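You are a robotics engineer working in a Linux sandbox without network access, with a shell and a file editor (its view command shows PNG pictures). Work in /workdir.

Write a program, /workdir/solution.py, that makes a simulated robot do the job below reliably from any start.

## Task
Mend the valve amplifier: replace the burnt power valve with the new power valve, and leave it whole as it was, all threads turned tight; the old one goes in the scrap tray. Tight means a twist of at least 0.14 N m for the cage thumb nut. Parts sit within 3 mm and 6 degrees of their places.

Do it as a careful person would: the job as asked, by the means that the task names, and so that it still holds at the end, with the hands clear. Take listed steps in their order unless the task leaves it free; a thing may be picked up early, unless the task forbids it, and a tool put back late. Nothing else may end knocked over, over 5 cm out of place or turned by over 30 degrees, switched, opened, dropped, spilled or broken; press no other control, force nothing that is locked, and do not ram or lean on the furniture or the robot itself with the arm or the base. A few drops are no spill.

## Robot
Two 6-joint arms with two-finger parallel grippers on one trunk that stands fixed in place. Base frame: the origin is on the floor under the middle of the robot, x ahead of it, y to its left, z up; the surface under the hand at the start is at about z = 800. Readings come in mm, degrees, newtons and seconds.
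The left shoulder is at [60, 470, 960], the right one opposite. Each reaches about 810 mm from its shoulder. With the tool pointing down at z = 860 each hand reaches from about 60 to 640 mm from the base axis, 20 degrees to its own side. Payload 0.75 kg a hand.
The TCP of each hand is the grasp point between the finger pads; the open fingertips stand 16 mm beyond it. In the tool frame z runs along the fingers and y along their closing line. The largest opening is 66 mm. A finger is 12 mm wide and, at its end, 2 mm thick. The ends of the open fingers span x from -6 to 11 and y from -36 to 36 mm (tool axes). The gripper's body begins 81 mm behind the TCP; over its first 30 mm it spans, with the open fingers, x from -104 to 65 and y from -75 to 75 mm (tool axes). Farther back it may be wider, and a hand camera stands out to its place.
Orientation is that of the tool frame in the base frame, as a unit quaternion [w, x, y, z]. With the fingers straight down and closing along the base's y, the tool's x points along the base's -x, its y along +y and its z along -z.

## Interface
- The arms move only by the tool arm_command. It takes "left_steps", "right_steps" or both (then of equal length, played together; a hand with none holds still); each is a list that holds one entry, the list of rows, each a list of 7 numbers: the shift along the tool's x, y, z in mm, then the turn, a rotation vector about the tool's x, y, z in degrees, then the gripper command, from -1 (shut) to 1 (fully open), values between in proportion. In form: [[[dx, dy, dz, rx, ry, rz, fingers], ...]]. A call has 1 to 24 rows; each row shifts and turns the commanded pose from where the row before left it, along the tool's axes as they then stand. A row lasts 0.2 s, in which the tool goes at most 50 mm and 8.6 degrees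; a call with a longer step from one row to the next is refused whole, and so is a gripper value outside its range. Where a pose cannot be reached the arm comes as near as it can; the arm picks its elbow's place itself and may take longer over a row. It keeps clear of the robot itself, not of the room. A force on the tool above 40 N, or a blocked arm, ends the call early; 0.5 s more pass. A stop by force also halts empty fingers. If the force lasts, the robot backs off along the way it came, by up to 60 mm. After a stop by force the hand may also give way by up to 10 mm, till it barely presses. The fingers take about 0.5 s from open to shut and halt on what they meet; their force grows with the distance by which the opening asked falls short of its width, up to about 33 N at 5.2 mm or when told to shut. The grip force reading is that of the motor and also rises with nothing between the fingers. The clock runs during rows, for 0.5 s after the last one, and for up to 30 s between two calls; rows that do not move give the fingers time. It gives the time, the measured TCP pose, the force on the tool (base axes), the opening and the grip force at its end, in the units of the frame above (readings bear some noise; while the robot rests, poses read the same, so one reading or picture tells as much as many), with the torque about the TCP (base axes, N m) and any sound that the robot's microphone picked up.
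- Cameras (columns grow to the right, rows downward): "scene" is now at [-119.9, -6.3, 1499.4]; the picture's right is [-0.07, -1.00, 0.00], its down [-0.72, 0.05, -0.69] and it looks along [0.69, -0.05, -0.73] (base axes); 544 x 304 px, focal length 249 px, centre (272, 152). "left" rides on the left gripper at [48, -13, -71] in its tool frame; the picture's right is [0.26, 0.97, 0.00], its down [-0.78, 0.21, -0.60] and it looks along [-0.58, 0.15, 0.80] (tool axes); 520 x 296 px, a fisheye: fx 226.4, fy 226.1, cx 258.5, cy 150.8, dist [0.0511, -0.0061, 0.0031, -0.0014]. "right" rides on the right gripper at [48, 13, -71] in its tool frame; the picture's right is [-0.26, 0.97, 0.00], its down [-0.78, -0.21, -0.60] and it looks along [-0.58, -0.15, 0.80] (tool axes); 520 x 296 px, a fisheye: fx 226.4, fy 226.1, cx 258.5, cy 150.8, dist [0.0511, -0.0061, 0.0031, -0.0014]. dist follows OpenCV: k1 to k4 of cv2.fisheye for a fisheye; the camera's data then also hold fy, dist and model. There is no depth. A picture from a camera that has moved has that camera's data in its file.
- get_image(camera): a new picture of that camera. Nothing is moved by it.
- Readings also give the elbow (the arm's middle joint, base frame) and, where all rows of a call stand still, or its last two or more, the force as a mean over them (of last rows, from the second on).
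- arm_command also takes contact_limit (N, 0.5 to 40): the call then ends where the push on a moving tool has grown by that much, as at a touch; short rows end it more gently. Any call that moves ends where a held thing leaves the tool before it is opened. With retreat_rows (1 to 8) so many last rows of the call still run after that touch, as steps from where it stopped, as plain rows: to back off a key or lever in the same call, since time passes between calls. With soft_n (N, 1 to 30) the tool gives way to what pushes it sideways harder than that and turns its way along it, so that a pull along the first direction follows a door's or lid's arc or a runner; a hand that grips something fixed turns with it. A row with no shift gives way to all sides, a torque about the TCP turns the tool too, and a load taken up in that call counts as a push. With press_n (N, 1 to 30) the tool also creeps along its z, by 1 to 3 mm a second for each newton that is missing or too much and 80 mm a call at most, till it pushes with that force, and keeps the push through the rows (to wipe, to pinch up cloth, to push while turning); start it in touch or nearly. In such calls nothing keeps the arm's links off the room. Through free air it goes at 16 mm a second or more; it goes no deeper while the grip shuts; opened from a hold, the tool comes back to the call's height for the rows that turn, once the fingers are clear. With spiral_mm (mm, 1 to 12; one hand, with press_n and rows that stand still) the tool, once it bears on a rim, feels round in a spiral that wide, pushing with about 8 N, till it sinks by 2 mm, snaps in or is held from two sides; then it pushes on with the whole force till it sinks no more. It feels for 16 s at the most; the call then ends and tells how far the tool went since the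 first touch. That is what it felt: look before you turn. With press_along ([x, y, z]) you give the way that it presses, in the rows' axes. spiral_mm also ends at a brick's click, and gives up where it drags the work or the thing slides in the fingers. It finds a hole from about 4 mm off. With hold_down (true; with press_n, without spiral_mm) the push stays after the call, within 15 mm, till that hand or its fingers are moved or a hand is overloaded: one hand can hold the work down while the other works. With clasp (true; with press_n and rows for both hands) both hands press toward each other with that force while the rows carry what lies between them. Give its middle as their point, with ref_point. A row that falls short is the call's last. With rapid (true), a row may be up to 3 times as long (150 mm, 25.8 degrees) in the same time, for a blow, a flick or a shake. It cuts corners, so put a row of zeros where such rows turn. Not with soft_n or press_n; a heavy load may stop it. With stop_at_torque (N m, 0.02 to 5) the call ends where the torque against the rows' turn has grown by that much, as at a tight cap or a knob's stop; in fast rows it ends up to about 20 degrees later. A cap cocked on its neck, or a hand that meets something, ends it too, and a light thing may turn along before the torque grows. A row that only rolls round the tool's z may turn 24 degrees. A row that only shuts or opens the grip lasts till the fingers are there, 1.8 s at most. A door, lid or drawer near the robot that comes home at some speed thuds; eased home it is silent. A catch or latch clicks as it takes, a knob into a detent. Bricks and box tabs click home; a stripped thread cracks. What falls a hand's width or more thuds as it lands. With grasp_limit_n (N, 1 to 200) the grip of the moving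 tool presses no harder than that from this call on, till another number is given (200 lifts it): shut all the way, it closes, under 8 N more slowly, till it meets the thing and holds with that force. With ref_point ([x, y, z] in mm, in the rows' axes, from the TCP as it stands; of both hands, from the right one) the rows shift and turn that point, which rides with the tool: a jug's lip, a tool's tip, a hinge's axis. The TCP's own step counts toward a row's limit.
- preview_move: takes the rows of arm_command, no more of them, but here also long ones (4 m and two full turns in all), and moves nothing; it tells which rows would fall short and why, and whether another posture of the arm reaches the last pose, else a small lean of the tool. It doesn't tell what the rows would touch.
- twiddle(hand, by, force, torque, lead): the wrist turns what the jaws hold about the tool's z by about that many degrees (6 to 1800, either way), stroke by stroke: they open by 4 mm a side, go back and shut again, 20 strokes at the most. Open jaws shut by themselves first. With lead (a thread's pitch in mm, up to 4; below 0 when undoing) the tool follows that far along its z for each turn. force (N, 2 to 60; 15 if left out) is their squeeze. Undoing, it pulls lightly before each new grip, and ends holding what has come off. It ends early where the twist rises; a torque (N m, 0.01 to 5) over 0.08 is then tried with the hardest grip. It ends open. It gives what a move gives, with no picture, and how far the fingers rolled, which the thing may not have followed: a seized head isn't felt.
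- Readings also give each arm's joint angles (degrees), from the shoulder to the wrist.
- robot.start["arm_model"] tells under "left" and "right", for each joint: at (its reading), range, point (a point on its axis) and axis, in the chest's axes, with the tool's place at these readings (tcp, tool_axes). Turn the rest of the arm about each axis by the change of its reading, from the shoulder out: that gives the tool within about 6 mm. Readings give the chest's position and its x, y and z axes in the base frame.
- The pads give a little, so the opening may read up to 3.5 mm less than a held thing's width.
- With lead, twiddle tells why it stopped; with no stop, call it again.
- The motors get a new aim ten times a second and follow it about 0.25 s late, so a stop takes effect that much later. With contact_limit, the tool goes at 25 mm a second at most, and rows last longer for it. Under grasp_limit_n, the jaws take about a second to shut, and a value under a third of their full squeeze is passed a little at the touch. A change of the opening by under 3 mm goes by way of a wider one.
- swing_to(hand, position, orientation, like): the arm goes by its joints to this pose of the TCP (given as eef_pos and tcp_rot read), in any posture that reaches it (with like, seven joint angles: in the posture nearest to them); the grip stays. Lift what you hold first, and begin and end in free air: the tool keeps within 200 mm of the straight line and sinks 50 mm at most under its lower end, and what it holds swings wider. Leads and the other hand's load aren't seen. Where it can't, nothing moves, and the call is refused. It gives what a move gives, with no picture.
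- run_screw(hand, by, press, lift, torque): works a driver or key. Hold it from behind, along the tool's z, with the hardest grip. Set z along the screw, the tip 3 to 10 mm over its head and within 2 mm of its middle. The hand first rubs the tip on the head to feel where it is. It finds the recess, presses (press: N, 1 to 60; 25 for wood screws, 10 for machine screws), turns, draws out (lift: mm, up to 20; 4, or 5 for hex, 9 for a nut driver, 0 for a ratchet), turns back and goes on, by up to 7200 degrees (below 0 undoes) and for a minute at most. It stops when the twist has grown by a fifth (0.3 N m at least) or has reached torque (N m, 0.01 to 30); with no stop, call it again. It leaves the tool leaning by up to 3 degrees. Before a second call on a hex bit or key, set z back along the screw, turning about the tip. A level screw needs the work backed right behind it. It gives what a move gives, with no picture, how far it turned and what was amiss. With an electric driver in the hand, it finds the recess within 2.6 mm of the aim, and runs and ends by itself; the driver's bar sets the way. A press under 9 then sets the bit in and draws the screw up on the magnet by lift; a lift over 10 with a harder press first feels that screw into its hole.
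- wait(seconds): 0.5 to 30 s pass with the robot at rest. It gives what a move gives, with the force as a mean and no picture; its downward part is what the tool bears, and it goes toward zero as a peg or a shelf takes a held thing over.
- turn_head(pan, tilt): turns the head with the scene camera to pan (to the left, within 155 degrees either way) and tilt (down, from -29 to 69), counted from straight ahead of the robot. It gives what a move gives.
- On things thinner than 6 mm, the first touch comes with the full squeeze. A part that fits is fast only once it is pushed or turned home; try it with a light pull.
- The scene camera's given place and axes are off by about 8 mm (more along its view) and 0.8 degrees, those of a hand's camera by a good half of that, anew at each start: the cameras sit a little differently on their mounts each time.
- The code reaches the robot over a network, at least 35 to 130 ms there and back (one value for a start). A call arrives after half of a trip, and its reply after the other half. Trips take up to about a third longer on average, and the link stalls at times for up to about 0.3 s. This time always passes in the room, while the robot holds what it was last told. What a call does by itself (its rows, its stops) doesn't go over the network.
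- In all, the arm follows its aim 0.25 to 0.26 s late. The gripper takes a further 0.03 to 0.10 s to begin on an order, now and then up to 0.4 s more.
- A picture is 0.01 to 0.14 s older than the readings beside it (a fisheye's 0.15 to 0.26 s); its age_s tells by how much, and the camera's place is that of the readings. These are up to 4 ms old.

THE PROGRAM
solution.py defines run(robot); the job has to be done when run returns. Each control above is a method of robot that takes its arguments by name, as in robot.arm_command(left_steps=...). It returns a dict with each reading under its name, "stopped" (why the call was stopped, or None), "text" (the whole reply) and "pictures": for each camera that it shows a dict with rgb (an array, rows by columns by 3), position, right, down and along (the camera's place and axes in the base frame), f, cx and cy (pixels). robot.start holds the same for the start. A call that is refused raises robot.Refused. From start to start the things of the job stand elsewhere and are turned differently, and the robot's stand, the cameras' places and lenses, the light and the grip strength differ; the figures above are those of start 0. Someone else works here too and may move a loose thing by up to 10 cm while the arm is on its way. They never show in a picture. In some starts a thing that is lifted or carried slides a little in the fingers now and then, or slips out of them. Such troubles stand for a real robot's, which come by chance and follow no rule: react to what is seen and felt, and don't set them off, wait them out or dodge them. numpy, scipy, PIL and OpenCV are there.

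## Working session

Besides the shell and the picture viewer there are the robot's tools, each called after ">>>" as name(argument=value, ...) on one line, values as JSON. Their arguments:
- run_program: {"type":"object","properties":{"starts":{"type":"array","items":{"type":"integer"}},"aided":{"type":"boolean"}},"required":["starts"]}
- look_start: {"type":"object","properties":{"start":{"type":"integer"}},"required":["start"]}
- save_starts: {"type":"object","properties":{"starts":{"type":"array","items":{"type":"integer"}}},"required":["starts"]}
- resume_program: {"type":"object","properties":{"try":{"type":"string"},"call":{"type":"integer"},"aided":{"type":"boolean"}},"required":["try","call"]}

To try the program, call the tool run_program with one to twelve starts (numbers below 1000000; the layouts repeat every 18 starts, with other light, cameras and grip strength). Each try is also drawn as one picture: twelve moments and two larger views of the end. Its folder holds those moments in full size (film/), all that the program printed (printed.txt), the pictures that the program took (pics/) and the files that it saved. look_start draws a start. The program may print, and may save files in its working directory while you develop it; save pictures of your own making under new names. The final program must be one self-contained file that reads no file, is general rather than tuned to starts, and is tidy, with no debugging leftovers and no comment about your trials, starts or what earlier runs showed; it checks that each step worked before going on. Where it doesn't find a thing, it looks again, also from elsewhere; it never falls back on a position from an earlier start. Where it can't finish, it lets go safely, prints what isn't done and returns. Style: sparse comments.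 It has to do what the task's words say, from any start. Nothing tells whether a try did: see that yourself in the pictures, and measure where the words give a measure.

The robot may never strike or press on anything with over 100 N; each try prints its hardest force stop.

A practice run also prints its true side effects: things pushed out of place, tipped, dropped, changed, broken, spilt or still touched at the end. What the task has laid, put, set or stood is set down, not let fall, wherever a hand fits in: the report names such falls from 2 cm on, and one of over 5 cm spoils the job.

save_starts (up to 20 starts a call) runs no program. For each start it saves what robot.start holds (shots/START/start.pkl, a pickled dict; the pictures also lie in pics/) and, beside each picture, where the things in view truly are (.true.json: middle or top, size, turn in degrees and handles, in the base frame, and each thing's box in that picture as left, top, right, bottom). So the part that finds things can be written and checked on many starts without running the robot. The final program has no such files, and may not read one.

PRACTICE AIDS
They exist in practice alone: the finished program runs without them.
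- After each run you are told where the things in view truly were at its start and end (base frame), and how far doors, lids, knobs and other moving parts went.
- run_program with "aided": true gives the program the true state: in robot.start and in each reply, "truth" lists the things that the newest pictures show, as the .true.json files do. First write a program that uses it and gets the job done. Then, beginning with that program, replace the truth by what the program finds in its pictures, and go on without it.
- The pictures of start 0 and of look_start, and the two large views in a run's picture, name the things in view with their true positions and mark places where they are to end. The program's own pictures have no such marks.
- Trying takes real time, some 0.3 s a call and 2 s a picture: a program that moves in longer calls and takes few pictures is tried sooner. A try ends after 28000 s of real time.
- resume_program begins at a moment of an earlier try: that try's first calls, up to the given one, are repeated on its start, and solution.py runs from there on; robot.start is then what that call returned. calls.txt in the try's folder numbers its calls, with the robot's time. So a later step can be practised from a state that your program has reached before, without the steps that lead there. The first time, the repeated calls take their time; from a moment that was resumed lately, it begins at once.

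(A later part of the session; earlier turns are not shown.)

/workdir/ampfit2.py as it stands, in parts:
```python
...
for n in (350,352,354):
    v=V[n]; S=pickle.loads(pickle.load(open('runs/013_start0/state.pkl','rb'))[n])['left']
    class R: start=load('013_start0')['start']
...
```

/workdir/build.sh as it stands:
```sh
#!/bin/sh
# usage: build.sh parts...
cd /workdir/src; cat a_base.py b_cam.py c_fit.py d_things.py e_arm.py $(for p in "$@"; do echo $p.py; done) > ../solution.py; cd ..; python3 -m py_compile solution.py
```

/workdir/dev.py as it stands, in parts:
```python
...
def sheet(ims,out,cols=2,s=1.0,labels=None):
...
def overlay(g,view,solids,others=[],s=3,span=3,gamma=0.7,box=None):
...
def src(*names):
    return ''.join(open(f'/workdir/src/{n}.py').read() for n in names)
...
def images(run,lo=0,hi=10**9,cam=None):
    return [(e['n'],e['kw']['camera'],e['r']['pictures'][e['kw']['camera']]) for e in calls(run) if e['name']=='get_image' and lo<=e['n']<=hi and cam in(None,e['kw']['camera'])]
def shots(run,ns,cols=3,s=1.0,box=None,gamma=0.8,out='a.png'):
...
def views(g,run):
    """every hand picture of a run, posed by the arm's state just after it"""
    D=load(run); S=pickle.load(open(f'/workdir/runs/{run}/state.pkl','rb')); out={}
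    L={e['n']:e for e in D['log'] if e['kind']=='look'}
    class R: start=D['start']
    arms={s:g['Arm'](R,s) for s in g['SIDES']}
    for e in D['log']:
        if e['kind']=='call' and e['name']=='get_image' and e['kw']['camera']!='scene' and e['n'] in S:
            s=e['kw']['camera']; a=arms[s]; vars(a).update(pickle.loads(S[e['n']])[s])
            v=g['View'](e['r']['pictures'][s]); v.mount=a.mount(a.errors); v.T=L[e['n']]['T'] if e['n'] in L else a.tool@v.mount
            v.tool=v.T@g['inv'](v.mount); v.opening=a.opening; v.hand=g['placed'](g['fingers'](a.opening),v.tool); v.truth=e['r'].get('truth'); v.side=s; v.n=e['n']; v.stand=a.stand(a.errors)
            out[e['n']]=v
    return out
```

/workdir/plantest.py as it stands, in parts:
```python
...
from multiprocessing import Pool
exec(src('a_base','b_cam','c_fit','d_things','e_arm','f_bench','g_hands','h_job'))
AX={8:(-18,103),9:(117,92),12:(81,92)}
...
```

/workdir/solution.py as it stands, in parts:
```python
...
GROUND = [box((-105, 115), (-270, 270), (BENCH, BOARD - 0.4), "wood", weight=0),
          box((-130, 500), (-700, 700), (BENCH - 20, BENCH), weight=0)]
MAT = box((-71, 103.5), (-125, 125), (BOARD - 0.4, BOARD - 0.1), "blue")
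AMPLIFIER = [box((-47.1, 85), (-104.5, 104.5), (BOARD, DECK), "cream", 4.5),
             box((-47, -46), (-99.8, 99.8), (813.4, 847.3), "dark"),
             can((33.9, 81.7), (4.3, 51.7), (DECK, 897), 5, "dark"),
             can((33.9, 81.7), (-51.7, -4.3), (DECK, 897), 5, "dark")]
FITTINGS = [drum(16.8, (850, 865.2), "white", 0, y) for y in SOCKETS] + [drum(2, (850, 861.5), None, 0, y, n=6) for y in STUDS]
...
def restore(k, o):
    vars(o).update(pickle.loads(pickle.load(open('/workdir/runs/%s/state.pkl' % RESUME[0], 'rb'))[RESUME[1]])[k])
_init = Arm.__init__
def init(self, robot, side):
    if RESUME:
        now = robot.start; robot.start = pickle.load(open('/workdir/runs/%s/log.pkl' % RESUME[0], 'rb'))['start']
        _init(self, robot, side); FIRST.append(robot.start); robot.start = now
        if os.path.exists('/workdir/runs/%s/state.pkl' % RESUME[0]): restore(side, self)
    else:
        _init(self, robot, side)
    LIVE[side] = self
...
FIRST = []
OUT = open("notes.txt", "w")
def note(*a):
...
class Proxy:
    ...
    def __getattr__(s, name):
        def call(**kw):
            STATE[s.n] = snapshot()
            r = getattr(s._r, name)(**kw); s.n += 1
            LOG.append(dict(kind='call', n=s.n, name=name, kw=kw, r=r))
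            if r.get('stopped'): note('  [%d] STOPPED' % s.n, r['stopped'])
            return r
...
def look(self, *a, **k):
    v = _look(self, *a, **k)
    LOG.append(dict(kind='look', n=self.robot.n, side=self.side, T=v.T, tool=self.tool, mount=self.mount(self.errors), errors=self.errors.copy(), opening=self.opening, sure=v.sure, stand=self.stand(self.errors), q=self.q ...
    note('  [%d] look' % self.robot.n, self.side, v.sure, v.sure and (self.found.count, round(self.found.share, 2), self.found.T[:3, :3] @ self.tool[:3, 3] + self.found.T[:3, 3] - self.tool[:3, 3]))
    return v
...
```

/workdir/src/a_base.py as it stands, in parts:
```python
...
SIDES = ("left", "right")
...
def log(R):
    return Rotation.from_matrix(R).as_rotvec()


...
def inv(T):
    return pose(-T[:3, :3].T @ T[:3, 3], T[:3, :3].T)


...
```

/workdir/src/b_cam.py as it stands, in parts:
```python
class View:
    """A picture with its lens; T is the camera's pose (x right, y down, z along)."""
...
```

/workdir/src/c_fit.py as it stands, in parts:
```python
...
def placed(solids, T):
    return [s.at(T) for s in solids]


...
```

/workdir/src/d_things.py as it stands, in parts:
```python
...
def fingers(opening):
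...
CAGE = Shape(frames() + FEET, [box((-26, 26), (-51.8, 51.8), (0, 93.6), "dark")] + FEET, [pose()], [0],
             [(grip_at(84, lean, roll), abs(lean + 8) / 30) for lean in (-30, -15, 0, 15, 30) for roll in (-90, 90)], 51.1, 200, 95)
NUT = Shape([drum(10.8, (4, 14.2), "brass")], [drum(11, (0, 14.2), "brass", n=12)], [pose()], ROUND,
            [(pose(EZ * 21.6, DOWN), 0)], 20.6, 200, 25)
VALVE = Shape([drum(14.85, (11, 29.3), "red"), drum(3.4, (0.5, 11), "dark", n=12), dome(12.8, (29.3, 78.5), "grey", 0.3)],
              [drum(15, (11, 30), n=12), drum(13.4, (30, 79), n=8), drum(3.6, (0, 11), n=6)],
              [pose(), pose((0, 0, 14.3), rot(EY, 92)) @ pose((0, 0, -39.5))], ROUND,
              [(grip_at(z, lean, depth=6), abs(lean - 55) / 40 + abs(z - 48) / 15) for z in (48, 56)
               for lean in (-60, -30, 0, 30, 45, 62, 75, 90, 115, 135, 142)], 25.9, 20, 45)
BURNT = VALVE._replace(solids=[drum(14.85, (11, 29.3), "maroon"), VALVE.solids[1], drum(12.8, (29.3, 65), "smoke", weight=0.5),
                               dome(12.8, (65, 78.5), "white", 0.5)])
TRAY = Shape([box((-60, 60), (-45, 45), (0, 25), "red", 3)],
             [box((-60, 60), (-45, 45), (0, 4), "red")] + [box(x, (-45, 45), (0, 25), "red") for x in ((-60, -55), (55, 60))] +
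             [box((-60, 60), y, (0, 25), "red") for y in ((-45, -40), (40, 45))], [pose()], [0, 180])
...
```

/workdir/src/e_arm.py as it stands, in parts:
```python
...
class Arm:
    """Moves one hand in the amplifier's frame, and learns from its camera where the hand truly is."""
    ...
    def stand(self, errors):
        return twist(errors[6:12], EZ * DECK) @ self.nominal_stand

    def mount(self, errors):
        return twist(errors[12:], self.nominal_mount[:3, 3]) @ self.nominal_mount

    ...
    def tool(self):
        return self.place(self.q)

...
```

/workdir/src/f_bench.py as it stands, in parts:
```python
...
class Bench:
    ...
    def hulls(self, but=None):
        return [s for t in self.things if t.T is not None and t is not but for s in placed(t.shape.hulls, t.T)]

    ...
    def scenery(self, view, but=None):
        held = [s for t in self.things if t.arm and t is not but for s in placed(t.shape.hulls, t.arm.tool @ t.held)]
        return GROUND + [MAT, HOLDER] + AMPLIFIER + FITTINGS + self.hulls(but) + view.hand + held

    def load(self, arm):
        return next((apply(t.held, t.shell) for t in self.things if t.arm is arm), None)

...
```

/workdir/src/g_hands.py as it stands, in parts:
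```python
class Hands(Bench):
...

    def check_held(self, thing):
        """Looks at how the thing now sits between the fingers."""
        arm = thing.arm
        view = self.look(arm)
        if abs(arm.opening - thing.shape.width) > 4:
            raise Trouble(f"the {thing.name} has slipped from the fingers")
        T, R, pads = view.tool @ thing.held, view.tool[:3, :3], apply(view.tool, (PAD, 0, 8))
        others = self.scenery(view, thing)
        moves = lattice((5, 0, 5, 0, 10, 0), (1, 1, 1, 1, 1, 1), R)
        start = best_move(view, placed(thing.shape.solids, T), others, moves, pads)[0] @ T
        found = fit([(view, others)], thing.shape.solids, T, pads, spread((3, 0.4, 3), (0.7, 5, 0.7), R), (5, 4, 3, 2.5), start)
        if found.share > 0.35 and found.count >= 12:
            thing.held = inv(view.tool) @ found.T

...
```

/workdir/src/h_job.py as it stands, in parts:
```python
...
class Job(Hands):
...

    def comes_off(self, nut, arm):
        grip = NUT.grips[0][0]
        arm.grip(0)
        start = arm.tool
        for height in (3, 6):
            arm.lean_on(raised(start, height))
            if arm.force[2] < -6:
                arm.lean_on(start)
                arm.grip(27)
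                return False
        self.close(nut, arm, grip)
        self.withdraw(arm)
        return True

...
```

View /workdir/start0/pics/000_scene.png

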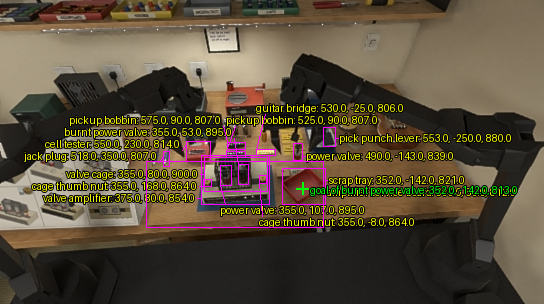

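```bash
cd /workdir && cat > src/x_log.py <<'EOF'


import os, pickle, traceback, time, json
np.set_printoptions(precision=2, suppress=True, linewidth=200)
RESUME = json.load(open('/workdir/resume.json')) if os.path.exists('/workdir/resume.json') else None
LOG, STATE, LIVE, FIRST, JOB, STEP = [], {}, {}, [], [], [0]
SHAPES = dict(CAGE=CAGE, NUT=NUT, VALVE=VALVE, BURNT=BURNT, TRAY=TRAY)
def snapshot():
    s = {k: {a: b for a, b in vars(o).items() if a not in ('robot', 'reply', 'kin', 'found', 'arms')} for k, o in LIVE.items()}
    if JOB:
        j = JOB[0]
        s['things'] = [dict({a: b for a, b in vars(t).items() if a not in ('shape', 'arm', 'shell')}, arm=t.arm and t.arm.side, shape=[k for k, v in SHAPES.items() if v is t.shape][0]) for t in j.things]
        s['job'] = dict(old=j.old and j.things.index(j.old), step=STEP[0], rest={a: b for a, b in vars(j).items() if isinstance(b, (np.ndarray, float, int, bool, tuple))})
    return pickle.dumps(s)
def saved():
    return pickle.loads(pickle.load(open('/workdir/runs/%s/state.pkl' % RESUME[0], 'rb'))[RESUME[1]])
_init = Arm.__init__
def init(self, robot, side):
    if RESUME:
        now = robot.start; robot.start = pickle.load(open('/workdir/runs/%s/log.pkl' % RESUME[0], 'rb'))['start']
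        _init(self, robot, side); FIRST.append(robot.start); robot.start = now
        vars(self).update(saved()[side])
    else:
        _init(self, robot, side)
    LIVE[side] = self
Arm.__init__ = init
_jinit = Job.__init__
def jinit(self, robot):
    _jinit(self, robot); JOB.append(self)
    if RESUME:
        s = saved()
        for t, d in zip(self.things, s['things']):
            vars(t).update(d); t.shape = SHAPES[d['shape']]; t.arm = d['arm'] and LIVE[d['arm']]
        self.old = s['job']['old'] and self.things[s['job']['old']]; vars(self).update(s['job']['rest']); STEP[0] = s['job']['step']
Job.__init__ = jinit
_steps = Job.steps
def steps(self):
    def marked(k, name, f):
        STEP[0] = k; note('== [%d] t=%.0f step %d %s' % (self.robot.n, self.robot.clock, k, name)); return f()
    all_ = [(name, partial(marked, k, name, f)) for k, (name, f) in enumerate(_steps(self))]
    return all_[STEP[0]:(RESUME[2] if RESUME and len(RESUME) > 2 else None)]
Job.steps = steps
OUT = open("notes.txt", "w")
def note(*a):
    print(*a, file=OUT, flush=True)
def truth(r, name):
    t = r['truth']; t = t['things'] if isinstance(t, dict) else t
    return [x for x in t if x['name'] == name and 'centre' in x]
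class Proxy:
    def __init__(s, robot):
        s._r = robot; s.start = robot.start; s.Refused = robot.Refused; s.n = RESUME[1] if RESUME else 0; s.clock = 0
    def __getattr__(s, name):
        def call(**kw):
            STATE[s.n] = snapshot()
            try:
                r = getattr(s._r, name)(**kw)
            except s.Refused as e:
                note('  [%d] REFUSED' % s.n, name, e); raise
            s.n += 1; s.clock = r.get('clock') or s.clock
            LOG.append(dict(kind='call', n=s.n, name=name, kw=kw, r=r))
            if r.get('stopped'): note('  [%d] STOPPED' % s.n, r['stopped'])
            if r.get('sound'): note('  [%d] SOUND' % s.n, r['sound'])
            return r
        return call
_look = Arm.look
def look(self, *a, **k):
    before = self.tool
    v = _look(self, *a, **k)
    LOG.append(dict(kind='look', n=self.robot.n, side=self.side, T=v.T, tool=self.tool, mount=self.mount(self.errors), errors=self.errors.copy(), opening=self.opening, sure=v.sure, stand=self.stand(self.errors), q=self.q))
    note('  [%d] look' % self.robot.n, self.side, v.sure, self.found.count, round(self.found.share, 2), 'tool', self.tool[:3, 3], 'shift', self.tool[:3, 3] - before[:3, 3])
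    return v
Arm.look = look
def show(x):
    if isinstance(x, Thing): return x.name
    if isinstance(x, Arm): return x.side
    if isinstance(x, np.ndarray) and x.shape == (4, 4): return 'T%s/%s' % (x[:3, 3], np.degrees(log(x[:3, :3])).round(1))
    if isinstance(x, (list, tuple)): return '[%d]' % len(x) if len(x) > 4 else '(' + ' '.join(map(show, x)) + ')'
    return '%.2f' % x if isinstance(x, float) else str(x)
def traced(cls, name):
    f = getattr(cls, name)
    def g(self, *a, **k):
        try:
            r = f(self, *a, **k)
        except (Trouble, Lost) as e:
            note('  [%d] %s !! %r' % (self.robot.n, name, e)); raise
        th = [x for x in a if isinstance(x, Thing)]
        arm = [x for x in self.arms if x.out]
        note('  [%d] %s(%s) -> %s' % (self.robot.n, name, ' '.join(show(x) for x in a if not isinstance(x, (list, np.ndarray))), show(r)), *([('T=' + show(th[0].T)) if th[0].T is not None else 'held=' + show(inv(th[0].held)) if th[0].arm else 'lost'] if th else []),
             *(['F', arm[0].force, 'o', arm[0].opening] if arm and name in ('close', 'lower', 'comes_off', 'check_held') else []))
        return r
    setattr(cls, name, g)
for cls, names in ((Bench, 'confirm find'), (Hands, 'plan check check_held close lower put'), (Job, 'centre_on comes_off tighten recover')):
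    for name in names.split():
        if hasattr(cls, name): traced(cls, name)
_run = run
def run(robot):
    p = Proxy(robot)
    try:
        _run(p)
    except Exception:
        note(traceback.format_exc()); print(traceback.format_exc()[-600:])
    finally:
        note('calls', p.n, 'cpu', time.process_time(), 'clock', p.clock)
        STATE[p.n] = snapshot(); pickle.dump(STATE, open('state.pkl', 'wb'))
        pickle.dump(dict(start=FIRST[0] if FIRST else robot.start, log=LOG), open('log.pkl', 'wb'))
EOF
rm -f resume.json; ./build.sh f_bench g_hands h_job x_log; df -h /workdir | tail -1; du -sh runs
```

```text
/dev/vda        252G  2.6G   79G   4% /
530M	runs
```

>>> run_program(starts=[0,6,1], aided=true)

```text
start 0: the program ran to its end; ended at 763 s after 367 calls; force stops 6, the hardest at 47 N; side effects: va chassis was pushed out of place; picture: runs/017_start0/film.png
truly, at the start (base frame, mm): valve cage middle [355.0, 80.0, 900.0], turned -90.0 degrees; power valve middle [355.0, 107.0, 895.0], turned -90.0 degrees; power valve middle [490.0, -143.0, 839.0], turned 159.0 degrees; cage thumb nut middle [355.0, 168.0, 864.0], turned -90.0 degrees; cage thumb nut middle [355.0, -8.0, 864.0], turned -90.0 degrees; burnt power valve middle [355.0, 53.0, 895.0], turned -90.0 degrees; scrap tray top [352.0, -142.0, 813.0], turned 121.0 degrees; valve amplifier middle [375.0, 80.0, 854.0], turned -90.0 degrees; amplifier service board middle [360.0, 80.0, 812.0], turned -90.0 degrees; scrap tray middle [352.0, -142.0, 821.0], turned 121.0 degrees; pickup bobbin middle [525.0, 90.0, 807.0], turned -87.0 degrees; cell tester middle [550.0, 230.0, 814.0], turned -90.0 degrees; pickup bobbin middle [575.0, 90.0, 807.0], turned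 -88.0 degrees; guitar bridge middle [530.0, -25.0, 806.0], turned -90.0 degrees; jack plug middle [518.0, 350.0, 807.0], turned -90.0 degrees; pick punch lever middle [553.0, -250.0, 880.0], turned to -0.0 degrees (shut 0.0, open 10.0)
truly, at the end (base frame, mm): valve cage middle [360.0, -358.0, 847.0], turned 180.0 degrees; power valve middle [266.0, 7.0, 895.0], turned -39.0 degrees; power valve middle [490.0, -143.0, 839.0], turned 159.0 degrees; cage thumb nut middle [236.0, 72.0, 860.0], turned -49.0 degrees; cage thumb nut middle [376.0, -37.0, 860.0], turned 10.0 degrees; burnt power valve middle [308.0, -27.0, 895.0], turned -39.0 degrees; scrap tray top [363.0, -168.0, 813.0], turned 118.0 degrees; amplifier leaflet middle [360.0, 581.0, 933.0], turned -92.0 degrees; scrap tray middle [363.0, -168.0, 821.0], turned 118.0 degrees; pick punch lever middle [553.0, -250.0, 880.0], turned to -0.0 degrees (shut 0.0, open 10.0); jack plug middle [518.0, 390.0, 807.0], turned -90.0 degrees; jack plug middle [518.0, 350.0, 807.0], turned -90.0 degrees
truly, parts that move: pick punch lever turns from 0 (shut) to 10 (open) degrees: -0 at the start, -0 to -0 on the way, -0 at the end; cell tester test button slides from 0 (shut) to 3 (open) mm: -0 at the start, -0 to -0 on the way, -0 at the end
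trouble: the burnt valve is not where it was
trouble: the scrap tray is not where it was
trouble: the right hand was stopped: stopped in row 7 (right hand): the force on the tool passed its limit at 47 N (the readings are from after the stop); the commanded pose is now the measured one
trouble: the right hand was stopped: stopped in row 7 (right hand): the force on the tool passed its limit at 44 N (the readings are from after the stop); the commanded pose is now the measured one
trouble: the right hand was stopped: stopped in row 8 (right hand): the force on the tool passed its limit at 44 N (the readings are from after the stop); the commanded pose is now the measured one
trouble: the right hand was stopped: stopped in row 8 (right hand): the force on the tool passed its limit at 46 N (the readings are from after the stop); the commanded pose is now the measured one
trouble: the right hand was stopped: stopped in row 8 (right hand): the force on the tool passed its limit at 44 N (the readings are from after the stop); the commanded pose is now the measured one
trouble: the right hand was stopped: stopped in row 8 (right hand): the force on the tool passed its limit at 43 N (the readings are from after the stop); the commanded pose is now the measured one
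Giving up, as the right hand was stopped: stopped in row 8 (right hand): the force on the tool passed its limit at 43 N (the readings are from after the stop); the commanded pose is now the measured one. Not done: put the burnt valve in the tray; fit the new valve; put the cage back; screw a thumb nut on tight; screw a thumb nut on tight.

start 6: the program ran to its end; ended at 1138 s after 613 calls; force stops 0; side effects: none; picture: runs/017_start6/film.png
truly, at the start (base frame, mm): valve cage middle [355.0, 80.0, 900.0], turned -90.0 degrees; power valve middle [355.0, 107.0, 895.0], turned -90.0 degrees; power valve middle [490.0, -17.0, 839.0], turned 122.0 degrees; cage thumb nut middle [355.0, 168.0, 864.0], turned -90.0 degrees; cage thumb nut middle [355.0, -8.0, 864.0], turned -90.0 degrees; burnt power valve middle [355.0, 53.0, 895.0], turned -90.0 degrees; scrap tray top [320.0, -120.0, 813.0], turned -90.0 degrees; scrap tray middle [320.0, -120.0, 821.0], turned -90.0 degrees; valve amplifier middle [375.0, 80.0, 854.0], turned -90.0 degrees; amplifier service board middle [360.0, 80.0, 812.0], turned -90.0 degrees; pick punch lever middle [553.0, -250.0, 880.0], turned to -0.0 degrees (shut 0.0, open 10.0); cell tester middle [550.0, 230.0, 814.0], turned -90.0 degrees; plastic card middle [540.0, -140.0, 801.0], turned -89.0 degrees; jack plug middle [518.0, 350.0, 807.0], turned -90.0 degrees; guitar bridge middle [530.0, -25.0, 806.0], turned -90.0 degrees; jack plug middle [518.0, 390.0, 807.0], turned -90.0 degrees
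truly, at the end (base frame, mm): valve cage middle [355.0, -359.0, 847.0], turned 0.0 degrees; power valve middle [355.0, 107.0, 895.0], turned -90.0 degrees; power valve middle [355.0, 53.0, 895.0], turned 153.0 degrees; cage thumb nut middle [392.0, 169.0, 860.0], turned 92.0 degrees; cage thumb nut middle [391.0, -7.0, 860.0], turned 2.0 degrees; burnt power valve middle [323.0, -114.0, 827.0], turned 180.0 degrees; scrap tray top [321.0, -120.0, 813.0], turned -90.0 degrees; amplifier leaflet middle [347.0, 577.0, 933.0], turned -89.0 degrees; scrap tray middle [321.0, -120.0, 821.0], turned -90.0 degrees; pick punch lever middle [553.0, -250.0, 880.0], turned to -0.0 degrees (shut 0.0, open 10.0); valve amplifier middle [375.0, 80.0, 854.0], turned -90.0 degrees; jack plug middle [518.0, 390.0, 807.0], turned -90.0 degrees; jack plug middle [518.0, 350.0, 807.0], turned -90.0 degrees
truly, parts that move: pick punch lever turns from 0 (shut) to 10 (open) degrees: -0 at the start, -0 to -0 on the way, -0 at the end; cell tester test button slides from 0 (shut) to 3 (open) mm: -0 at the start, -0 to -0 on the way, -0 at the end
trouble: the new valve is not where it was
trouble: the new valve is not where it was
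trouble: the new valve is not where it was
trouble: the new valve is not where it was
trouble: the new valve is not where it was
trouble: the new valve is not where it was
trouble: the new valve is not where it was
trouble: the new valve is not where it was
Giving up, as the new valve is not where it was. Not done: fit the new valve; put the cage back; screw a thumb nut on tight; screw a thumb nut on tight.

start 1: the program ran to its end; ended at 938 s after 416 calls; force stops 0; side effects: none; picture: runs/017_start1/film.png
truly, at the start (base frame, mm): valve cage middle [405.0, 180.0, 900.0], turned -90.0 degrees; power valve middle [405.0, 207.0, 895.0], turned -90.0 degrees; power valve middle [326.0, 260.0, 824.0], turned -135.0 degrees; cage thumb nut middle [405.0, 268.0, 864.0], turned -90.0 degrees; cage thumb nut middle [405.0, 92.0, 864.0], turned -90.0 degrees; burnt power valve middle [405.0, 153.0, 895.0], turned -90.0 degrees; scrap tray top [370.0, -20.0, 813.0], turned -90.0 degrees; valve amplifier middle [425.0, 180.0, 854.0], turned -90.0 degrees; felt polishing pad middle [600.0, -280.0, 820.0], turned -90.0 degrees; ukulele middle [780.0, -460.0, 831.0], turned -90.0 degrees; amplifier service board middle [410.0, 180.0, 812.0], turned -90.0 degrees; ukulele c string middle [768.0, -454.0, 860.0], slid to -0.0 (shut 0.0, open 2.0); pick punch lever middle [603.0, -150.0, 880.0], turned to -0.0 degrees (shut 0.0, open 10.0); ukulele g string middle [768.0, -442.0, 860.0], slid to -0.0 (shut 0.0, open 2.0); cell tester middle [600.0, 330.0, 814.0], turned -90.0 degrees; wax tin middle [710.0, -285.0, 810.0], turned -90.0 degrees
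truly, at the end (base frame, mm): valve cage middle [408.0, 358.0, 856.0], turned -179.0 degrees; power valve middle [404.0, 206.0, 895.0], turned -89.0 degrees; power valve middle [328.0, 262.0, 823.0], turned -135.0 degrees; cage thumb nut middle [462.0, 267.0, 860.0], turned -85.0 degrees; cage thumb nut middle [443.0, 92.0, 860.0], turned -60.0 degrees; burnt power valve middle [405.0, 152.0, 895.0], turned -89.0 degrees; scrap tray top [370.0, -20.0, 813.0], turned -90.0 degrees; valve amplifier middle [425.0, 179.0, 854.0], turned -89.0 degrees; amplifier service board middle [410.0, 180.0, 812.0], turned -90.0 degrees; amplifier leaflet middle [414.0, 687.0, 933.0], turned -92.0 degrees
truly, parts that move: ukulele c string slides from 0 (shut) to 2 (open) mm: -0 at the start, -0 to -0 on the way, -0 at the end; pick punch lever turns from 0 (shut) to 10 (open) degrees: -0 at the start, -0 to -0 on the way, -0 at the end; ukulele g string slides from 0 (shut) to 2 (open) mm: -0 at the start, -0 to -0 on the way, -0 at the end; cell tester test button slides from 0 (shut) to 3 (open) mm: -0 at the start, -0 to -0 on the way, -0 at the end
trouble: the thumb nut can't be put there as it is held
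trouble: the thumb nut can't be put there as it is held
trouble: the thumb nut can't be put there as it is held
trouble: the burnt valve is not where it was
trouble: the burnt valve is not where it was
trouble: the burnt valve is not where it was
trouble: the burnt valve is not where it was
trouble: the burnt valve is not where it was
trouble: the burnt valve is not where it was
trouble: the burnt valve is not where it was
trouble: the burnt valve is not where it was
Giving up, as the burnt valve is not where it was. Not done: put the burnt valve in the tray; fit the new valve; put the cage back; screw a thumb nut on tight; screw a thumb nut on tight.
```

```bash
cd /workdir; ls runs | tail -4; cut -c1-210 runs/017_start6/notes.txt | grep -v ' look ' | head -150
```

```text
016_start9
017_start0
017_start1
017_start6
== [0] t=0 step 0 find the amplifier
== [19] t=38 step 1 find the scrap tray
  [25] confirm(scrap tray) -> True T=T[ -35.95 -199.95  808.07]/[ 0.  -0.  90.2]
  [25] find(scrap tray) -> None T=T[ -35.95 -199.95  808.07]/[ 0.  -0.  90.2]
== [25] t=49 step 2 find the new valve
  [35] confirm(new valve) -> True T=T[134.73 -96.83 799.95]/[-0. -0. -0.]
  [35] find(new valve) -> None T=T[134.73 -96.83 799.95]/[-0. -0. -0.]
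== [35] t=72 step 3 take a thumb nut off
  [35] plan(thumb nut) -> (1.76 right T[ 0.   0.  21.6]/[  0. 180.   0.] T[  0.  -88.  856.3]/[ 0.  0. 90.]) T=T[  0.  -88.  856.3]/[ 0.  0. 90.]
  [38] check(thumb nut right) -> None T=T[ -0.42 -88.04 856.03]/[ 0. -0. 90.]
  [40] check(thumb nut right) -> None T=T[ -0.27 -88.06 855.85]/[ 0. -0. 90.]
  [47] check(thumb nut right) -> None T=T[ -0.17 -88.03 855.89]/[ 0. -0. 90.]
  [56] centre_on(thumb nut right -88.00 -0.41) -> -0.57 T=T[ -0.16 -88.04 855.73]/[-0. -0. 90.]
  [65] centre_on(thumb nut right -88.00 0.15) -> 0.27 T=T[ -0.14 -87.94 856.57]/[-0. -0. 90.]
  [72] centre_on(thumb nut right -88.00 0.99) -> 0.93 T=T[ -0.11 -88.02 857.23]/[ 0.  0. 90.]
  [84] centre_on(thumb nut right -88.00 1.65) -> 1.47 T=T[ -0.22 -87.88 857.77]/[-0. -0. 90.]
  [92] centre_on(thumb nut right -88.00 2.19) -> 2.31 T=T[ -0.22 -87.94 858.61]/[-0. -0. 90.]
  [102] centre_on(thumb nut right -88.00 3.03) -> 3.06 T=T[ -0.29 -87.94 859.36]/[-0. -0. 90.]
  [119] centre_on(thumb nut right -88.00 3.78) -> 3.96 T=T[ -0.19 -87.92 860.26]/[-0. -0. 90.]
  [123] centre_on(thumb nut right -88.00 4.20) -> 4.22 T=T[ -0.17 -87.9  860.52]/[-0. -0. 90.]
  [127] comes_off(thumb nut right) -> False T=T[ -0.17 -87.9  860.52]/[-0. -0. 90.] F [ 1.   0.4 -0.4] o 27.3
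  [138] centre_on(thumb nut right -88.00 4.46) -> 4.43 T=T[  0.12 -87.82 860.73]/[-0.  0. 90.]
  [142] close(thumb nut right) -> None held=T[ 0.   0.  21.6]/[  0. 180.   0.] F [ 1.6  1.7 -1.4] o 20.3
  [143] comes_off(thumb nut right) -> True held=T[ 0.   0.  21.6]/[  0. 180.   0.] F [ 1.5  3.2 -0.1] o 20.3
  [144] check_held(thumb nut) -> None held=T[ 0.28  0.03 22.13]/[  -0. -180.    0.] F [ 1.5  3.2 -0.1] o 20.3
  [146] check_held(thumb nut) -> None held=T[ 0.36 -0.02 22.12]/[   0.  -179.8    0. ] F [4.1 4.6 1.3] o 20.3
  [152] check_held(thumb nut) -> None held=T[ 0.51 -0.02 22.03]/[   0.  -179.3    0.1] F [ 0.1 -0.7 -1.7] o 20.3
  [162] lower(thumb nut 4.00) -> -1.00 held=T[ 0.51 -0.02 22.03]/[   0.  -179.3    0.1] F [ 0.9  0.9 14.2] o 20.3
  [163] put(thumb nut 0.00) -> right T=T[ 36.24 -87.4  851.3 ]/[  0.   -0.4 109.8]
== [164] t=346 step 4 take a thumb nut off
  [164] plan(thumb nut) -> (1.81 left T[ 0.   0.  21.6]/[  0. 180.   0.] T[  0.   88.  856.3]/[  0.   0. -90.]) T=T[  0.   88.  856.3]/[  0.   0. -90.]
  [169] check(thumb nut left) -> None T=T[ -0.73  87.89 856.12]/[ -0.  -0. -90.]
  [171] check(thumb nut left) -> None T=T[ -0.57  88.01 855.77]/[ -0.  -0. -90.]
  [173] check(thumb nut left) -> None T=T[ -0.43  87.9  855.49]/[ -0.   0. -90.]
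  [187] centre_on(thumb nut left 88.00 -0.81) -> -0.70 T=T[ -0.36  87.91 855.6 ]/[  0.  -0. -90.]
  [195] centre_on(thumb nut left 88.00 0.02) -> -0.05 T=T[ -0.35  87.74 856.25]/[  0.  -0. -90.]
  [202] centre_on(thumb nut left 88.00 0.67) -> 0.75 T=T[ -0.31  87.85 857.05]/[  0.  -0. -90.]
  [209] centre_on(thumb nut left 88.00 1.47) -> 1.49 T=T[ -0.41  87.79 857.79]/[  0.  -0. -90.]
  [217] centre_on(thumb nut left 88.00 2.21) -> 2.32 T=T[ -0.3   87.88 858.62]/[  0.  -0. -90.]
  [224] centre_on(thumb nut left 88.00 3.04) -> 2.79 T=T[ -0.51  87.82 859.09]/[  0.  -0. -90.]
  [232] centre_on(thumb nut left 88.00 3.51) -> 3.64 T=T[ -0.35  87.75 859.94]/[  0.  -0. -90.]
  [239] centre_on(thumb nut left 88.00 4.36) -> 4.09 T=T[ -0.24  87.69 860.39]/[  0.  -0. -90.]
  [243] close(thumb nut left) -> None held=T[ 0.   0.  21.6]/[  0. 180.   0.] F [ 1.  -1.  -2.1] o 20.7
  [244] comes_off(thumb nut left) -> True held=T[ 0.   0.  21.6]/[  0. 180.   0.] F [ 0.1 -0.6 -0.7] o 20.7
  [245] check_held(thumb nut) -> None held=T[ 0.13  0.16 22.12]/[ -0.  179.7   0. ] F [ 0.1 -0.6 -0.7] o 20.7
  [247] check_held(thumb nut) -> None held=T[ 0.24  0.09 22.24]/[   0.  -179.8   -0. ] F [ 1.   0.1 -0.5] o 20.7
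  [250] check_held(thumb nut) -> None held=T[ 0.38  0.14 22.01]/[   0.  -179.4   -0.1] F [-0.2  1.7 -0.8] o 20.7
  [256] lower(thumb nut 4.00) -> -2.53 held=T[ 0.38  0.14 22.01]/[   0.  -179.4   -0.1] F [-0.6  0.5 12.5] o 20.7
  [257] put(thumb nut 0.00) -> left T=T[ 35.78  88.26 849.77]/[   0.1   -0.1 -110.1]
== [258] t=584 step 5 lift the cage off
  [258] plan(cage) -> (2.25 right T[ 0.   -2.86 82.35]/[-110.4 -110.4  -29.6] T[ -0.    0.  852.3]/[0. 0. 0.]) T=T[  0.    0.  852.3]/[0. 0. 0.]
  [263] check(cage right) -> None T=T[  0.18  -0.46 849.89]/[-0.   0.   0.1]
  [265] check(cage right) -> None T=T[ -0.32  -0.04 850.85]/[ 0.2 -0.   0.1]
  [277] check(cage right) -> None T=T[  0.06  -0.56 850.2 ]/[ 0.3 -0.1 -0.1]
  [284] close(cage right) -> None held=T[ 0.   -2.86 82.35]/[-110.4 -110.4  -29.6] F [-1.   0.4  1.1] o 51.1
  [287] check_held(cage) -> None held=T[ 0.02 -2.76 82.69]/[-110.4 -110.3  -29.6] F [-1.5 -3.6 -2.6] o 51.1
  [290] check_held(cage) -> None held=T[ 0.03 -2.51 82.85]/[-110.4 -110.3  -29.7] F [-0.8 -0.2 -1.1] o 51.1
  [294] check_held(cage) -> None held=T[ 0.05 -2.51 82.9 ]/[-110.4 -110.3  -29.8] F [-0.5  0.3 -2. ] o 51.1
  [302] lower(cage 4.00) -> -2.70 held=T[ 0.05 -2.51 82.9 ]/[-110.4 -110.3  -29.8] F [ 6.8  0.8 10.6] o 51.1
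  [303] put(cage 0.00) -> right T=T[   0.79 -439.89  797.3 ]/[-0.  -0.1 90.2]
  [305] check(cage right) -> None T=T[   0.21 -439.56  797.33]/[ 0.1  0.1 90.3]
== [305] t=653 step 6 tell which valve is burnt
== [307] t=658 step 7 put the burnt valve in the tray
  [309] check(scrap tray right) -> None T=T[ -34.3  -200.17  807.93]/[ 0.  -0.  89.2]
  [309] plan(burnt valve) -> (1.45 right T[-3.75  0.   53.73]/[  0. 118.   0.] T[  0.  -27.  854.3]/[ 0.  0. 15.]) T=T[  0.  -27.  854.3]/[0. 0. 0.]
  [312] check(burnt valve right) -> None T=T[ -2.2  -27.68 854.33]/[ 0. -0. 15.]
  [314] check(burnt valve right) -> None T=T[  0.6  -27.69 854.48]/[-0. -0. 15.]
  [318] check(burnt valve right) -> None T=T[ -0.77 -27.95 854.57]/[-0. -0. 15.]
  [325] close(burnt valve right) -> None held=T[-3.75  0.   53.73]/[  0. 118.   0.] F [-0.4  0.6  0.3] o 25.7
  [328] check_held(burnt valve) -> None held=T[-2.51 -0.2  52.95]/[ -0.1 117.1  -0.2] F [ 0.1  1.3 -1.5] o 25.7
  [331] check_held(burnt valve) -> None held=T[-0.02 -0.19 54.25]/[ -0.  120.9  -0. ] F [-1.6 -0.1 -1.1] o 25.7
  [334] check_held(burnt valve) -> None held=T[ 0.41 -0.3  54.24]/[ -0.1 121.4   0. ] F [-1.3 -0.5 -0.8] o 25.7
  [337] lower(burnt valve 4.00) -> 4.47 held=T[ 0.41 -0.3  54.24]/[ -0.1 121.4   0. ] F [1.  1.4 7.3] o 25.7
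  [338] put(burnt valve 0.00) -> right T=T[ -31.54 -158.99  832.12]/[ 72.3  70.6 -68.4]
== [339] t=707 step 8 fit the new valve
  [339] plan(new valve) -> (1.54 right T[-1.91  0.   54.58]/[  0. 135.   0.] T[134.73 -96.83 799.95]/[-0. -0. 75.]) T=T[134.73 -96.83 799.95]/[-0. -0. -0.]
  [343] check !! Trouble('the new valve is not where it was')
  [345] recover() -> None
== [345] t=718 step 8 fit the new valve
  [352] confirm(new valve) -> True T=T[134.59 -97.59 799.94]/[-0. -0. -0.]
  [352] find(new valve) -> None T=T[134.59 -97.59 799.94]/[-0. -0. -0.]
  [352] plan(new valve) -> (1.54 right T[-1.91  0.   54.58]/[  0. 135.   0.] T[134.59 -97.59 799.94]/[-0. -0. 75.]) T=T[134.59 -97.59 799.94]/[-0. -0. -0.]
  [356] check(new valve right) -> None T=T[ 134.47 -100.94  799.82]/[-0. -0. 75.]
  [358] check(new valve right) -> None T=T[ 134.99 -100.22  799.58]/[-0. -0. 75.]
  [360] check(new valve right) -> None T=T[ 134.9  -100.19  799.28]/[-0. -0. 75.]
  [369] close(new valve right) -> None held=T[-1.91  0.   54.58]/[  0. 135.   0.] F [2.  1.5 0.4] o 25.7
  [372] check_held(new valve) -> None held=T[-2.02  0.14 56.38]/[  0.2 136.    0.4] F [-0.3 -0.1 -1. ] o 25.7
  [374] check_held(new valve) -> None held=T[-2.11  0.15 56.61]/[  0.2 135.9   0.4] F [-1.6 -2.2 -1. ] o 25.7
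  [384] check_held(new valve) -> None held=T[-2.37  0.09 56.61]/[  0.2 135.7   0.4] F [-0.2 -0.8 -0.5] o 25.7
  [388] lower(new valve 15) -> 11.47 held=T[-2.37  0.09 56.61]/[  0.2 135.7   0.4] F [1.5 0.6 6.3] o 25.7
  [391] check_held(new valve) -> None held=T[-2.52  0.1  56.7 ]/[  0.2 135.5   0.4] F [ 1.7  2.4 -0.6] o 25.7
  [405] lower(new valve 15) -> 11.28 held=T[-2.52  0.1  56.7 ]/[  0.2 135.5   0.4] F [0.3 0.  6.8] o 25.7
  [411] check_held(new valve) -> None held=T[-2.72  0.03 56.64]/[  0.2 135.1   0.4] F [-1.1 -1.2 -1.4] o 25.7
  [426] lower(new valve 15) -> 11.35 held=T[-2.72  0.03 56.64]/[  0.2 135.1   0.4] F [0.5 0.  7.9] o 25.7
  [430] check_held(new valve) -> None held=T[-2.51  0.01 56.67]/[  0.1 135.5   0.3] F [ 0.2  0.4 -0.2] o 25.7
  [444] lower(new valve 15) -> 11.55 held=T[-2.51  0.01 56.67]/[  0.1 135.5   0.3] F [-0.4 -2.2  5.7] o 25.7
  [448] check_held(new valve) -> None held=T[-2.46 -0.01 56.71]/[  0.1 135.7   0.3] F [1.7 1.9 0.1] o 25.7
  [462] lower(new valve 15) -> 11.37 held=T[-2.46 -0.01 56.71]/[  0.1 135.7   0.3] F [0.6 0.2 5.6] o 25.7
  [466] check_held(new valve) -> None held=T[-2.44 -0.05 56.56]/[  0.1 135.4   0.2] F [ 1.5  2.2 -0.9] o 25.7
  [481] lower(new valve 15) -> 11.51 held=T[-2.44 -0.05 56.56]/[  0.1 135.4   0.2] F [-0.7 -1.2  7.6] o 25.7
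  [486] check_held(new valve) -> None held=T[-2.53 -0.1  56.6 ]/[  0.1 135.3   0.2] F [ 2.4  2.8 -0.2] o 25.7
  [499] lower(new valve 15) -> 11.36 held=T[-2.53 -0.1  56.6 ]/[  0.1 135.3   0.2] F [ 1.7 -1.2  6. ] o 25.7
  [504] check_held(new valve) -> None held=T[-2.6  -0.13 56.62]/[  0.1 135.3   0.2] F [-1.4 -2.  -1.1] o 25.7
  [511] lower(new valve 15) -> 11.47 held=T[-2.6  -0.13 56.62]/[  0.1 135.3   0.2] F [1.2 1.7 7.8] o 25.7
  [515] check_held(new valve) -> None held=T[-2.52 -0.14 56.56]/[  0.1 135.2   0.2] F [1.6 2.4 0.7] o 25.7
  [534] lower(new valve 15) -> -0.19 held=T[-2.52 -0.14 56.56]/[  0.1 135.2   0.2] F [-3.9 -7.8  9.7] o 25.7
  [535] put(new valve 11) -> right T=T[  0.  -27.  854.3]/[  0.   0. 105.]
  [537] check !! Trouble('the new valve is not where it was')
  [539] recover() -> None
== [539] t=974 step 8 fit the new valve
  [546] confirm(new valve) -> True T=T[  1.43 -26.28 852.28]/[-0. -0. -0.]
  [546] find(new valve) -> None T=T[  1.43 -26.28 852.28]/[-0. -0. -0.]
  [546] plan(new valve) -> (1.24 right T[-3.75  0.   53.73]/[  0. 118.   0.] T[  1.43 -26.28 852.28]/[-0. -0. 15.]) T=T[  1.43 -26.28 852.28]/[-0. -0. -0.]
  [549] check !! Trouble('the new valve is not where it was')
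  [551] recover() -> None
== [551] t=998 step 8 fit the new valve
  [558] confirm(new valve) -> True T=T[  0.14 -25.02 852.68]/[-0. -0.  0.]
  [558] find(new valve) -> None T=T[  0.14 -25.02 852.68]/[-0. -0.  0.]
  [558] plan(new valve) -> (1.24 right T[-3.75  0.   53.73]/[  0. 118.   0.] T[  0.14 -25.02 852.68]/[-0. -0. 15.]) T=T[  0.14 -25.02 852.68]/[-0. -0.  0.]
  [561] check !! Trouble('the new valve is not where it was')
  [563] recover() -> None
== [563] t=1025 step 8 fit the new valve
  [570] confirm(new valve) -> True T=T[  0.18 -24.78 852.83]/[-0.  0.  0.]
  [570] find(new valve) -> None T=T[  0.18 -24.78 852.83]/[-0.  0.  0.]
  [570] plan(new valve) -> (1.24 right T[-3.75  0.   53.73]/[  0. 118.   0.] T[  0.18 -24.78 852.83]/[-0.  0. 15.]) T=T[  0.18 -24.78 852.83]/[-0.  0.  0.]
  [573] check !! Trouble('the new valve is not where it was')
  [575] recover() -> None
== [575] t=1052 step 8 fit the new valve
  [582] confirm(new valve) -> True T=T[  0.12 -24.85 852.82]/[-0.  0.  0.]
  [582] find(new valve) -> None T=T[  0.12 -24.85 852.82]/[-0.  0.  0.]
  [582] plan(new valve) -> (1.24 right T[-3.75  0.   53.73]/[  0. 118.   0.] T[  0.12 -24.85 852.82]/[-0.  0. 15.]) T=T[  0.12 -24.85 852.82]/[-0.  0.  0.]
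  [585] check !! Trouble('the new valve is not where it was')
  [587] recover() -> None
== [587] t=1078 step 8 fit the new valve
  [594] confirm(new valve) -> True T=T[  0.28 -24.86 853.12]/[-0.  0.  0.]
  [594] find(new valve) -> None T=T[  0.28 -24.86 853.12]/[-0.  0.  0.]
  [594] plan(new valve) -> (1.24 right T[-3.75  0.   53.73]/[  0. 118.   0.] T[  0.28 -24.86 853.12]/[-0.  0. 15.]) T=T[  0.28 -24.86 853.12]/[-0.  0.  0.]
  [597] check !! Trouble('the new valve is not where it was')
  [599] recover() -> None
== [599] t=1105 step 8 fit the new valve
  [606] confirm(new valve) -> True T=T[  0.3  -24.58 852.76]/[-0.  0.  0.]
  [606] find(new valve) -> None T=T[  0.3  -24.58 852.76]/[-0.  0.  0.]
  [606] plan(new valve) -> (1.24 right T[-3.75  0.   53.73]/[  0. 118.   0.] T[  0.3  -24.58 852.76]/[-0.  0. 15.]) T=T[  0.3  -24.58 852.76]/[-0.  0.  0.]
  [609] check !! Trouble('the new valve is not where it was')
  [611] recover() -> None
calls 613 cpu 57.774758978 clock 1137.5
```

```bash
cd /workdir && cat > dbg.py <<'EOF'
from dev import *
import sys
exec(src('a_base','b_cam','c_fit','d_things','e_arm','f_bench','g_hands','h_job'))
G=globals(); SH=dict(CAGE=CAGE, NUT=NUT, VALVE=VALVE, BURNT=BURNT, TRAY=TRAY)
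_c={}
def data(run):
    if run not in _c: _c[run]=load(run),pickle.load(open(f'/workdir/runs/{run}/state.pkl','rb'))
    return _c[run]
def job_at(run,n):
    """state after call n (and the computing that followed it)"""
    D,S=data(run); s=pickle.loads(S[n])
    class R:
        start=D['start']; Refused=KeyError
    j=Job(R)
    for a in j.arms:
        vars(a).update(s[a.side])
    for t,d in zip(j.things,s['things']):
        vars(t).update(d); t.shape=SH[d['shape']]; t.arm=d['arm'] and j.arms[SIDES.index(d['arm'])]
    j.old=s['job']['old'] and j.things[s['job']['old']]; vars(j).update(s['job']['rest'])
    return j
def call(run,n): return [e for e in data(run)[0]['log'] if e['kind']=='call' and e['n']==n][0]
def view_at(run,n):
    D,S=data(run); e=[e for e in D['log'] if e['kind']=='look' and e['n']==n][0]; r=call(run,n)['r']
    v=View(r['pictures'][e['side']]); v.T=e['T']; v.tool=e['T']@inv(e['mount']); v.hand=placed(fingers(e['opening']),v.tool); v.sure=e['sure']; v.side=e['side']; v.truth=r.get('truth'); v.e=e
    return v
def look_ns(run,lo=0,hi=10**9): return [e['n'] for e in data(run)[0]['log'] if e['kind']=='look' and lo<=e['n']<=hi]
def tr(r,name):
    t=r['truth'] if isinstance(r,dict) and 'truth' in r else r; t=t['things'] if isinstance(t,dict) else t
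    return [x for x in t if x['name']==name and 'centre' in x]
def draw(run,n,who=None,s=2,box=None,amp=False):
    j=job_at(run,n); v=view_at(run,n)
    if amp: return overlay(G,v,AMPLIFIER,GROUND+[MAT]+FITTINGS+j.hulls()+v.hand,s,box=box)
    t=j.things[who]
    if t.T is None and not t.arm: t=job_at(run,n-1).things[who]
    T=t.T if t.T is not None else v.tool@t.held
    return overlay(G,v,placed(t.shape.solids,T),j.scenery(v,j.things[who]),s,box=box)
def ents(run,lo,hi):
    for e in data(run)[0]['log']:
        if e['kind']=='call' and lo<=e['n']<=hi: yield e
EOF
python3 - <<'EOF'
from dbg import *
run='017_start6'
ns=[343,356,384,391,515,537]
sheet([draw(run,n,2,1.5) for n in ns],'a.png',2,1,ns)
EOF
grep ' look ' runs/017_start6/notes.txt | sed -n '38,72p'
```

```text
  [238] look left True 70 0.86 tool [  0.31  87.71 882.8 ] shift [-0.02  0.18  0.  ]
  [245] look left True 73 0.96 tool [  0.68  87.17 914.25] shift [ 0.12 -0.2   0.1 ]
  [247] look left True 70 0.65 tool [ 36.2   88.86 921.71] shift [-0.19  0.34 -0.12]
  [250] look left True 77 0.65 tool [ 34.79  87.66 879.38] shift [-0.92 -0.69 -1.32]
  [263] look right True 60 0.7 tool [ -1.2   -2.86 961.24] shift [-0.45  0.24 -1.42]
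  [265] look right False 37 0.62 tool [  0.24  -3.91 937.31] shift [0. 0. 0.]
  [277] look right True 42 0.75 tool [ -0.43  -3.35 932.89] shift [ 0.15 -0.01  0.23]
  [287] look right False 25 0.81 tool [  -0.19   -4.47 1029.35] shift [0. 0. 0.]
  [290] look right False 0 0.0 tool [   5.67 -440.85  895.7 ] shift [0. 0. 0.]
  [294] look right False 0 0.0 tool [   2.41 -440.28  888.77] shift [0. 0. 0.]
  [305] look right False 0 0.0 tool [   3.6  -439.76  919.85] shift [0. 0. 0.]
  [307] look right True 111 0.76 tool [-69.43 -34.85 992.61] shift [ 1.15 -0.69  1.31]
  [309] look right False 37 0.76 tool [ -99.41 -200.96  939.88] shift [0. 0. 0.]
  [312] look right False 22 0.5 tool [ -4.   -28.93 956.63] shift [0. 0. 0.]
  [314] look right False 36 0.48 tool [ -5.79 -29.9  918.18] shift [0. 0. 0.]
  [318] look right False 37 0.53 tool [ -3.64 -28.33 907.9 ] shift [0. 0. 0.]
  [328] look right False 29 0.41 tool [ -3.85 -30.16 929.82] shift [0. 0. 0.]
  [331] look right False 0 0.0 tool [ -31.76 -214.91  846.33] shift [0. 0. 0.]
  [334] look right False 0 0.0 tool [ -35.19 -214.83  832.1 ] shift [0. 0. 0.]
  [343] look right False 38 0.47 tool [131.12 -97.6  901.18] shift [0. 0. 0.]
  [348] look right True 56 0.64 tool [ 128.54 -226.73  966.29] shift [-0.12  0.49 -0.4 ]
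  [350] look right True 58 0.69 tool [ 131.24 -157.69  880.81] shift [ 0.22  0.72 -1.76]
  [352] look right True 69 0.68 tool [155.91 -97.86 895.01] shift [ 0.12 -0.64 -0.25]
  [356] look right True 42 0.52 tool [133.45 -99.84 904.26] shift [0.85 0.03 0.45]
  [358] look right False 35 0.7 tool [ 134.64 -101.86  866.91] shift [0. 0. 0.]
  [360] look right False 27 0.77 tool [ 133.89 -102.02  854.18] shift [0. 0. 0.]
  [372] look right False 36 0.54 tool [ 132.69 -101.79  877.97] shift [0. 0. 0.]
  [374] look right False 31 0.31 tool [  0.42 -29.75 937.73] shift [0. 0. 0.]
  [384] look right False 22 0.2 tool [  0.17 -28.35 927.79] shift [0. 0. 0.]
  [391] look right False 17 0.16 tool [  0.58 -28.92 928.64] shift [0. 0. 0.]
  [411] look right False 31 0.29 tool [  1.87 -29.92 928.05] shift [0. 0. 0.]
  [430] look right False 19 0.18 tool [ -0.93 -29.9  927.97] shift [0. 0. 0.]
  [448] look right False 23 0.22 tool [  0.07 -28.44 927.45] shift [0. 0. 0.]
  [466] look right False 21 0.2 tool [  1.36 -31.22 928.41] shift [0. 0. 0.]
  [486] look right False 40 0.37 tool [  2.87 -27.11 928.01] shift [0. 0. 0.]
```

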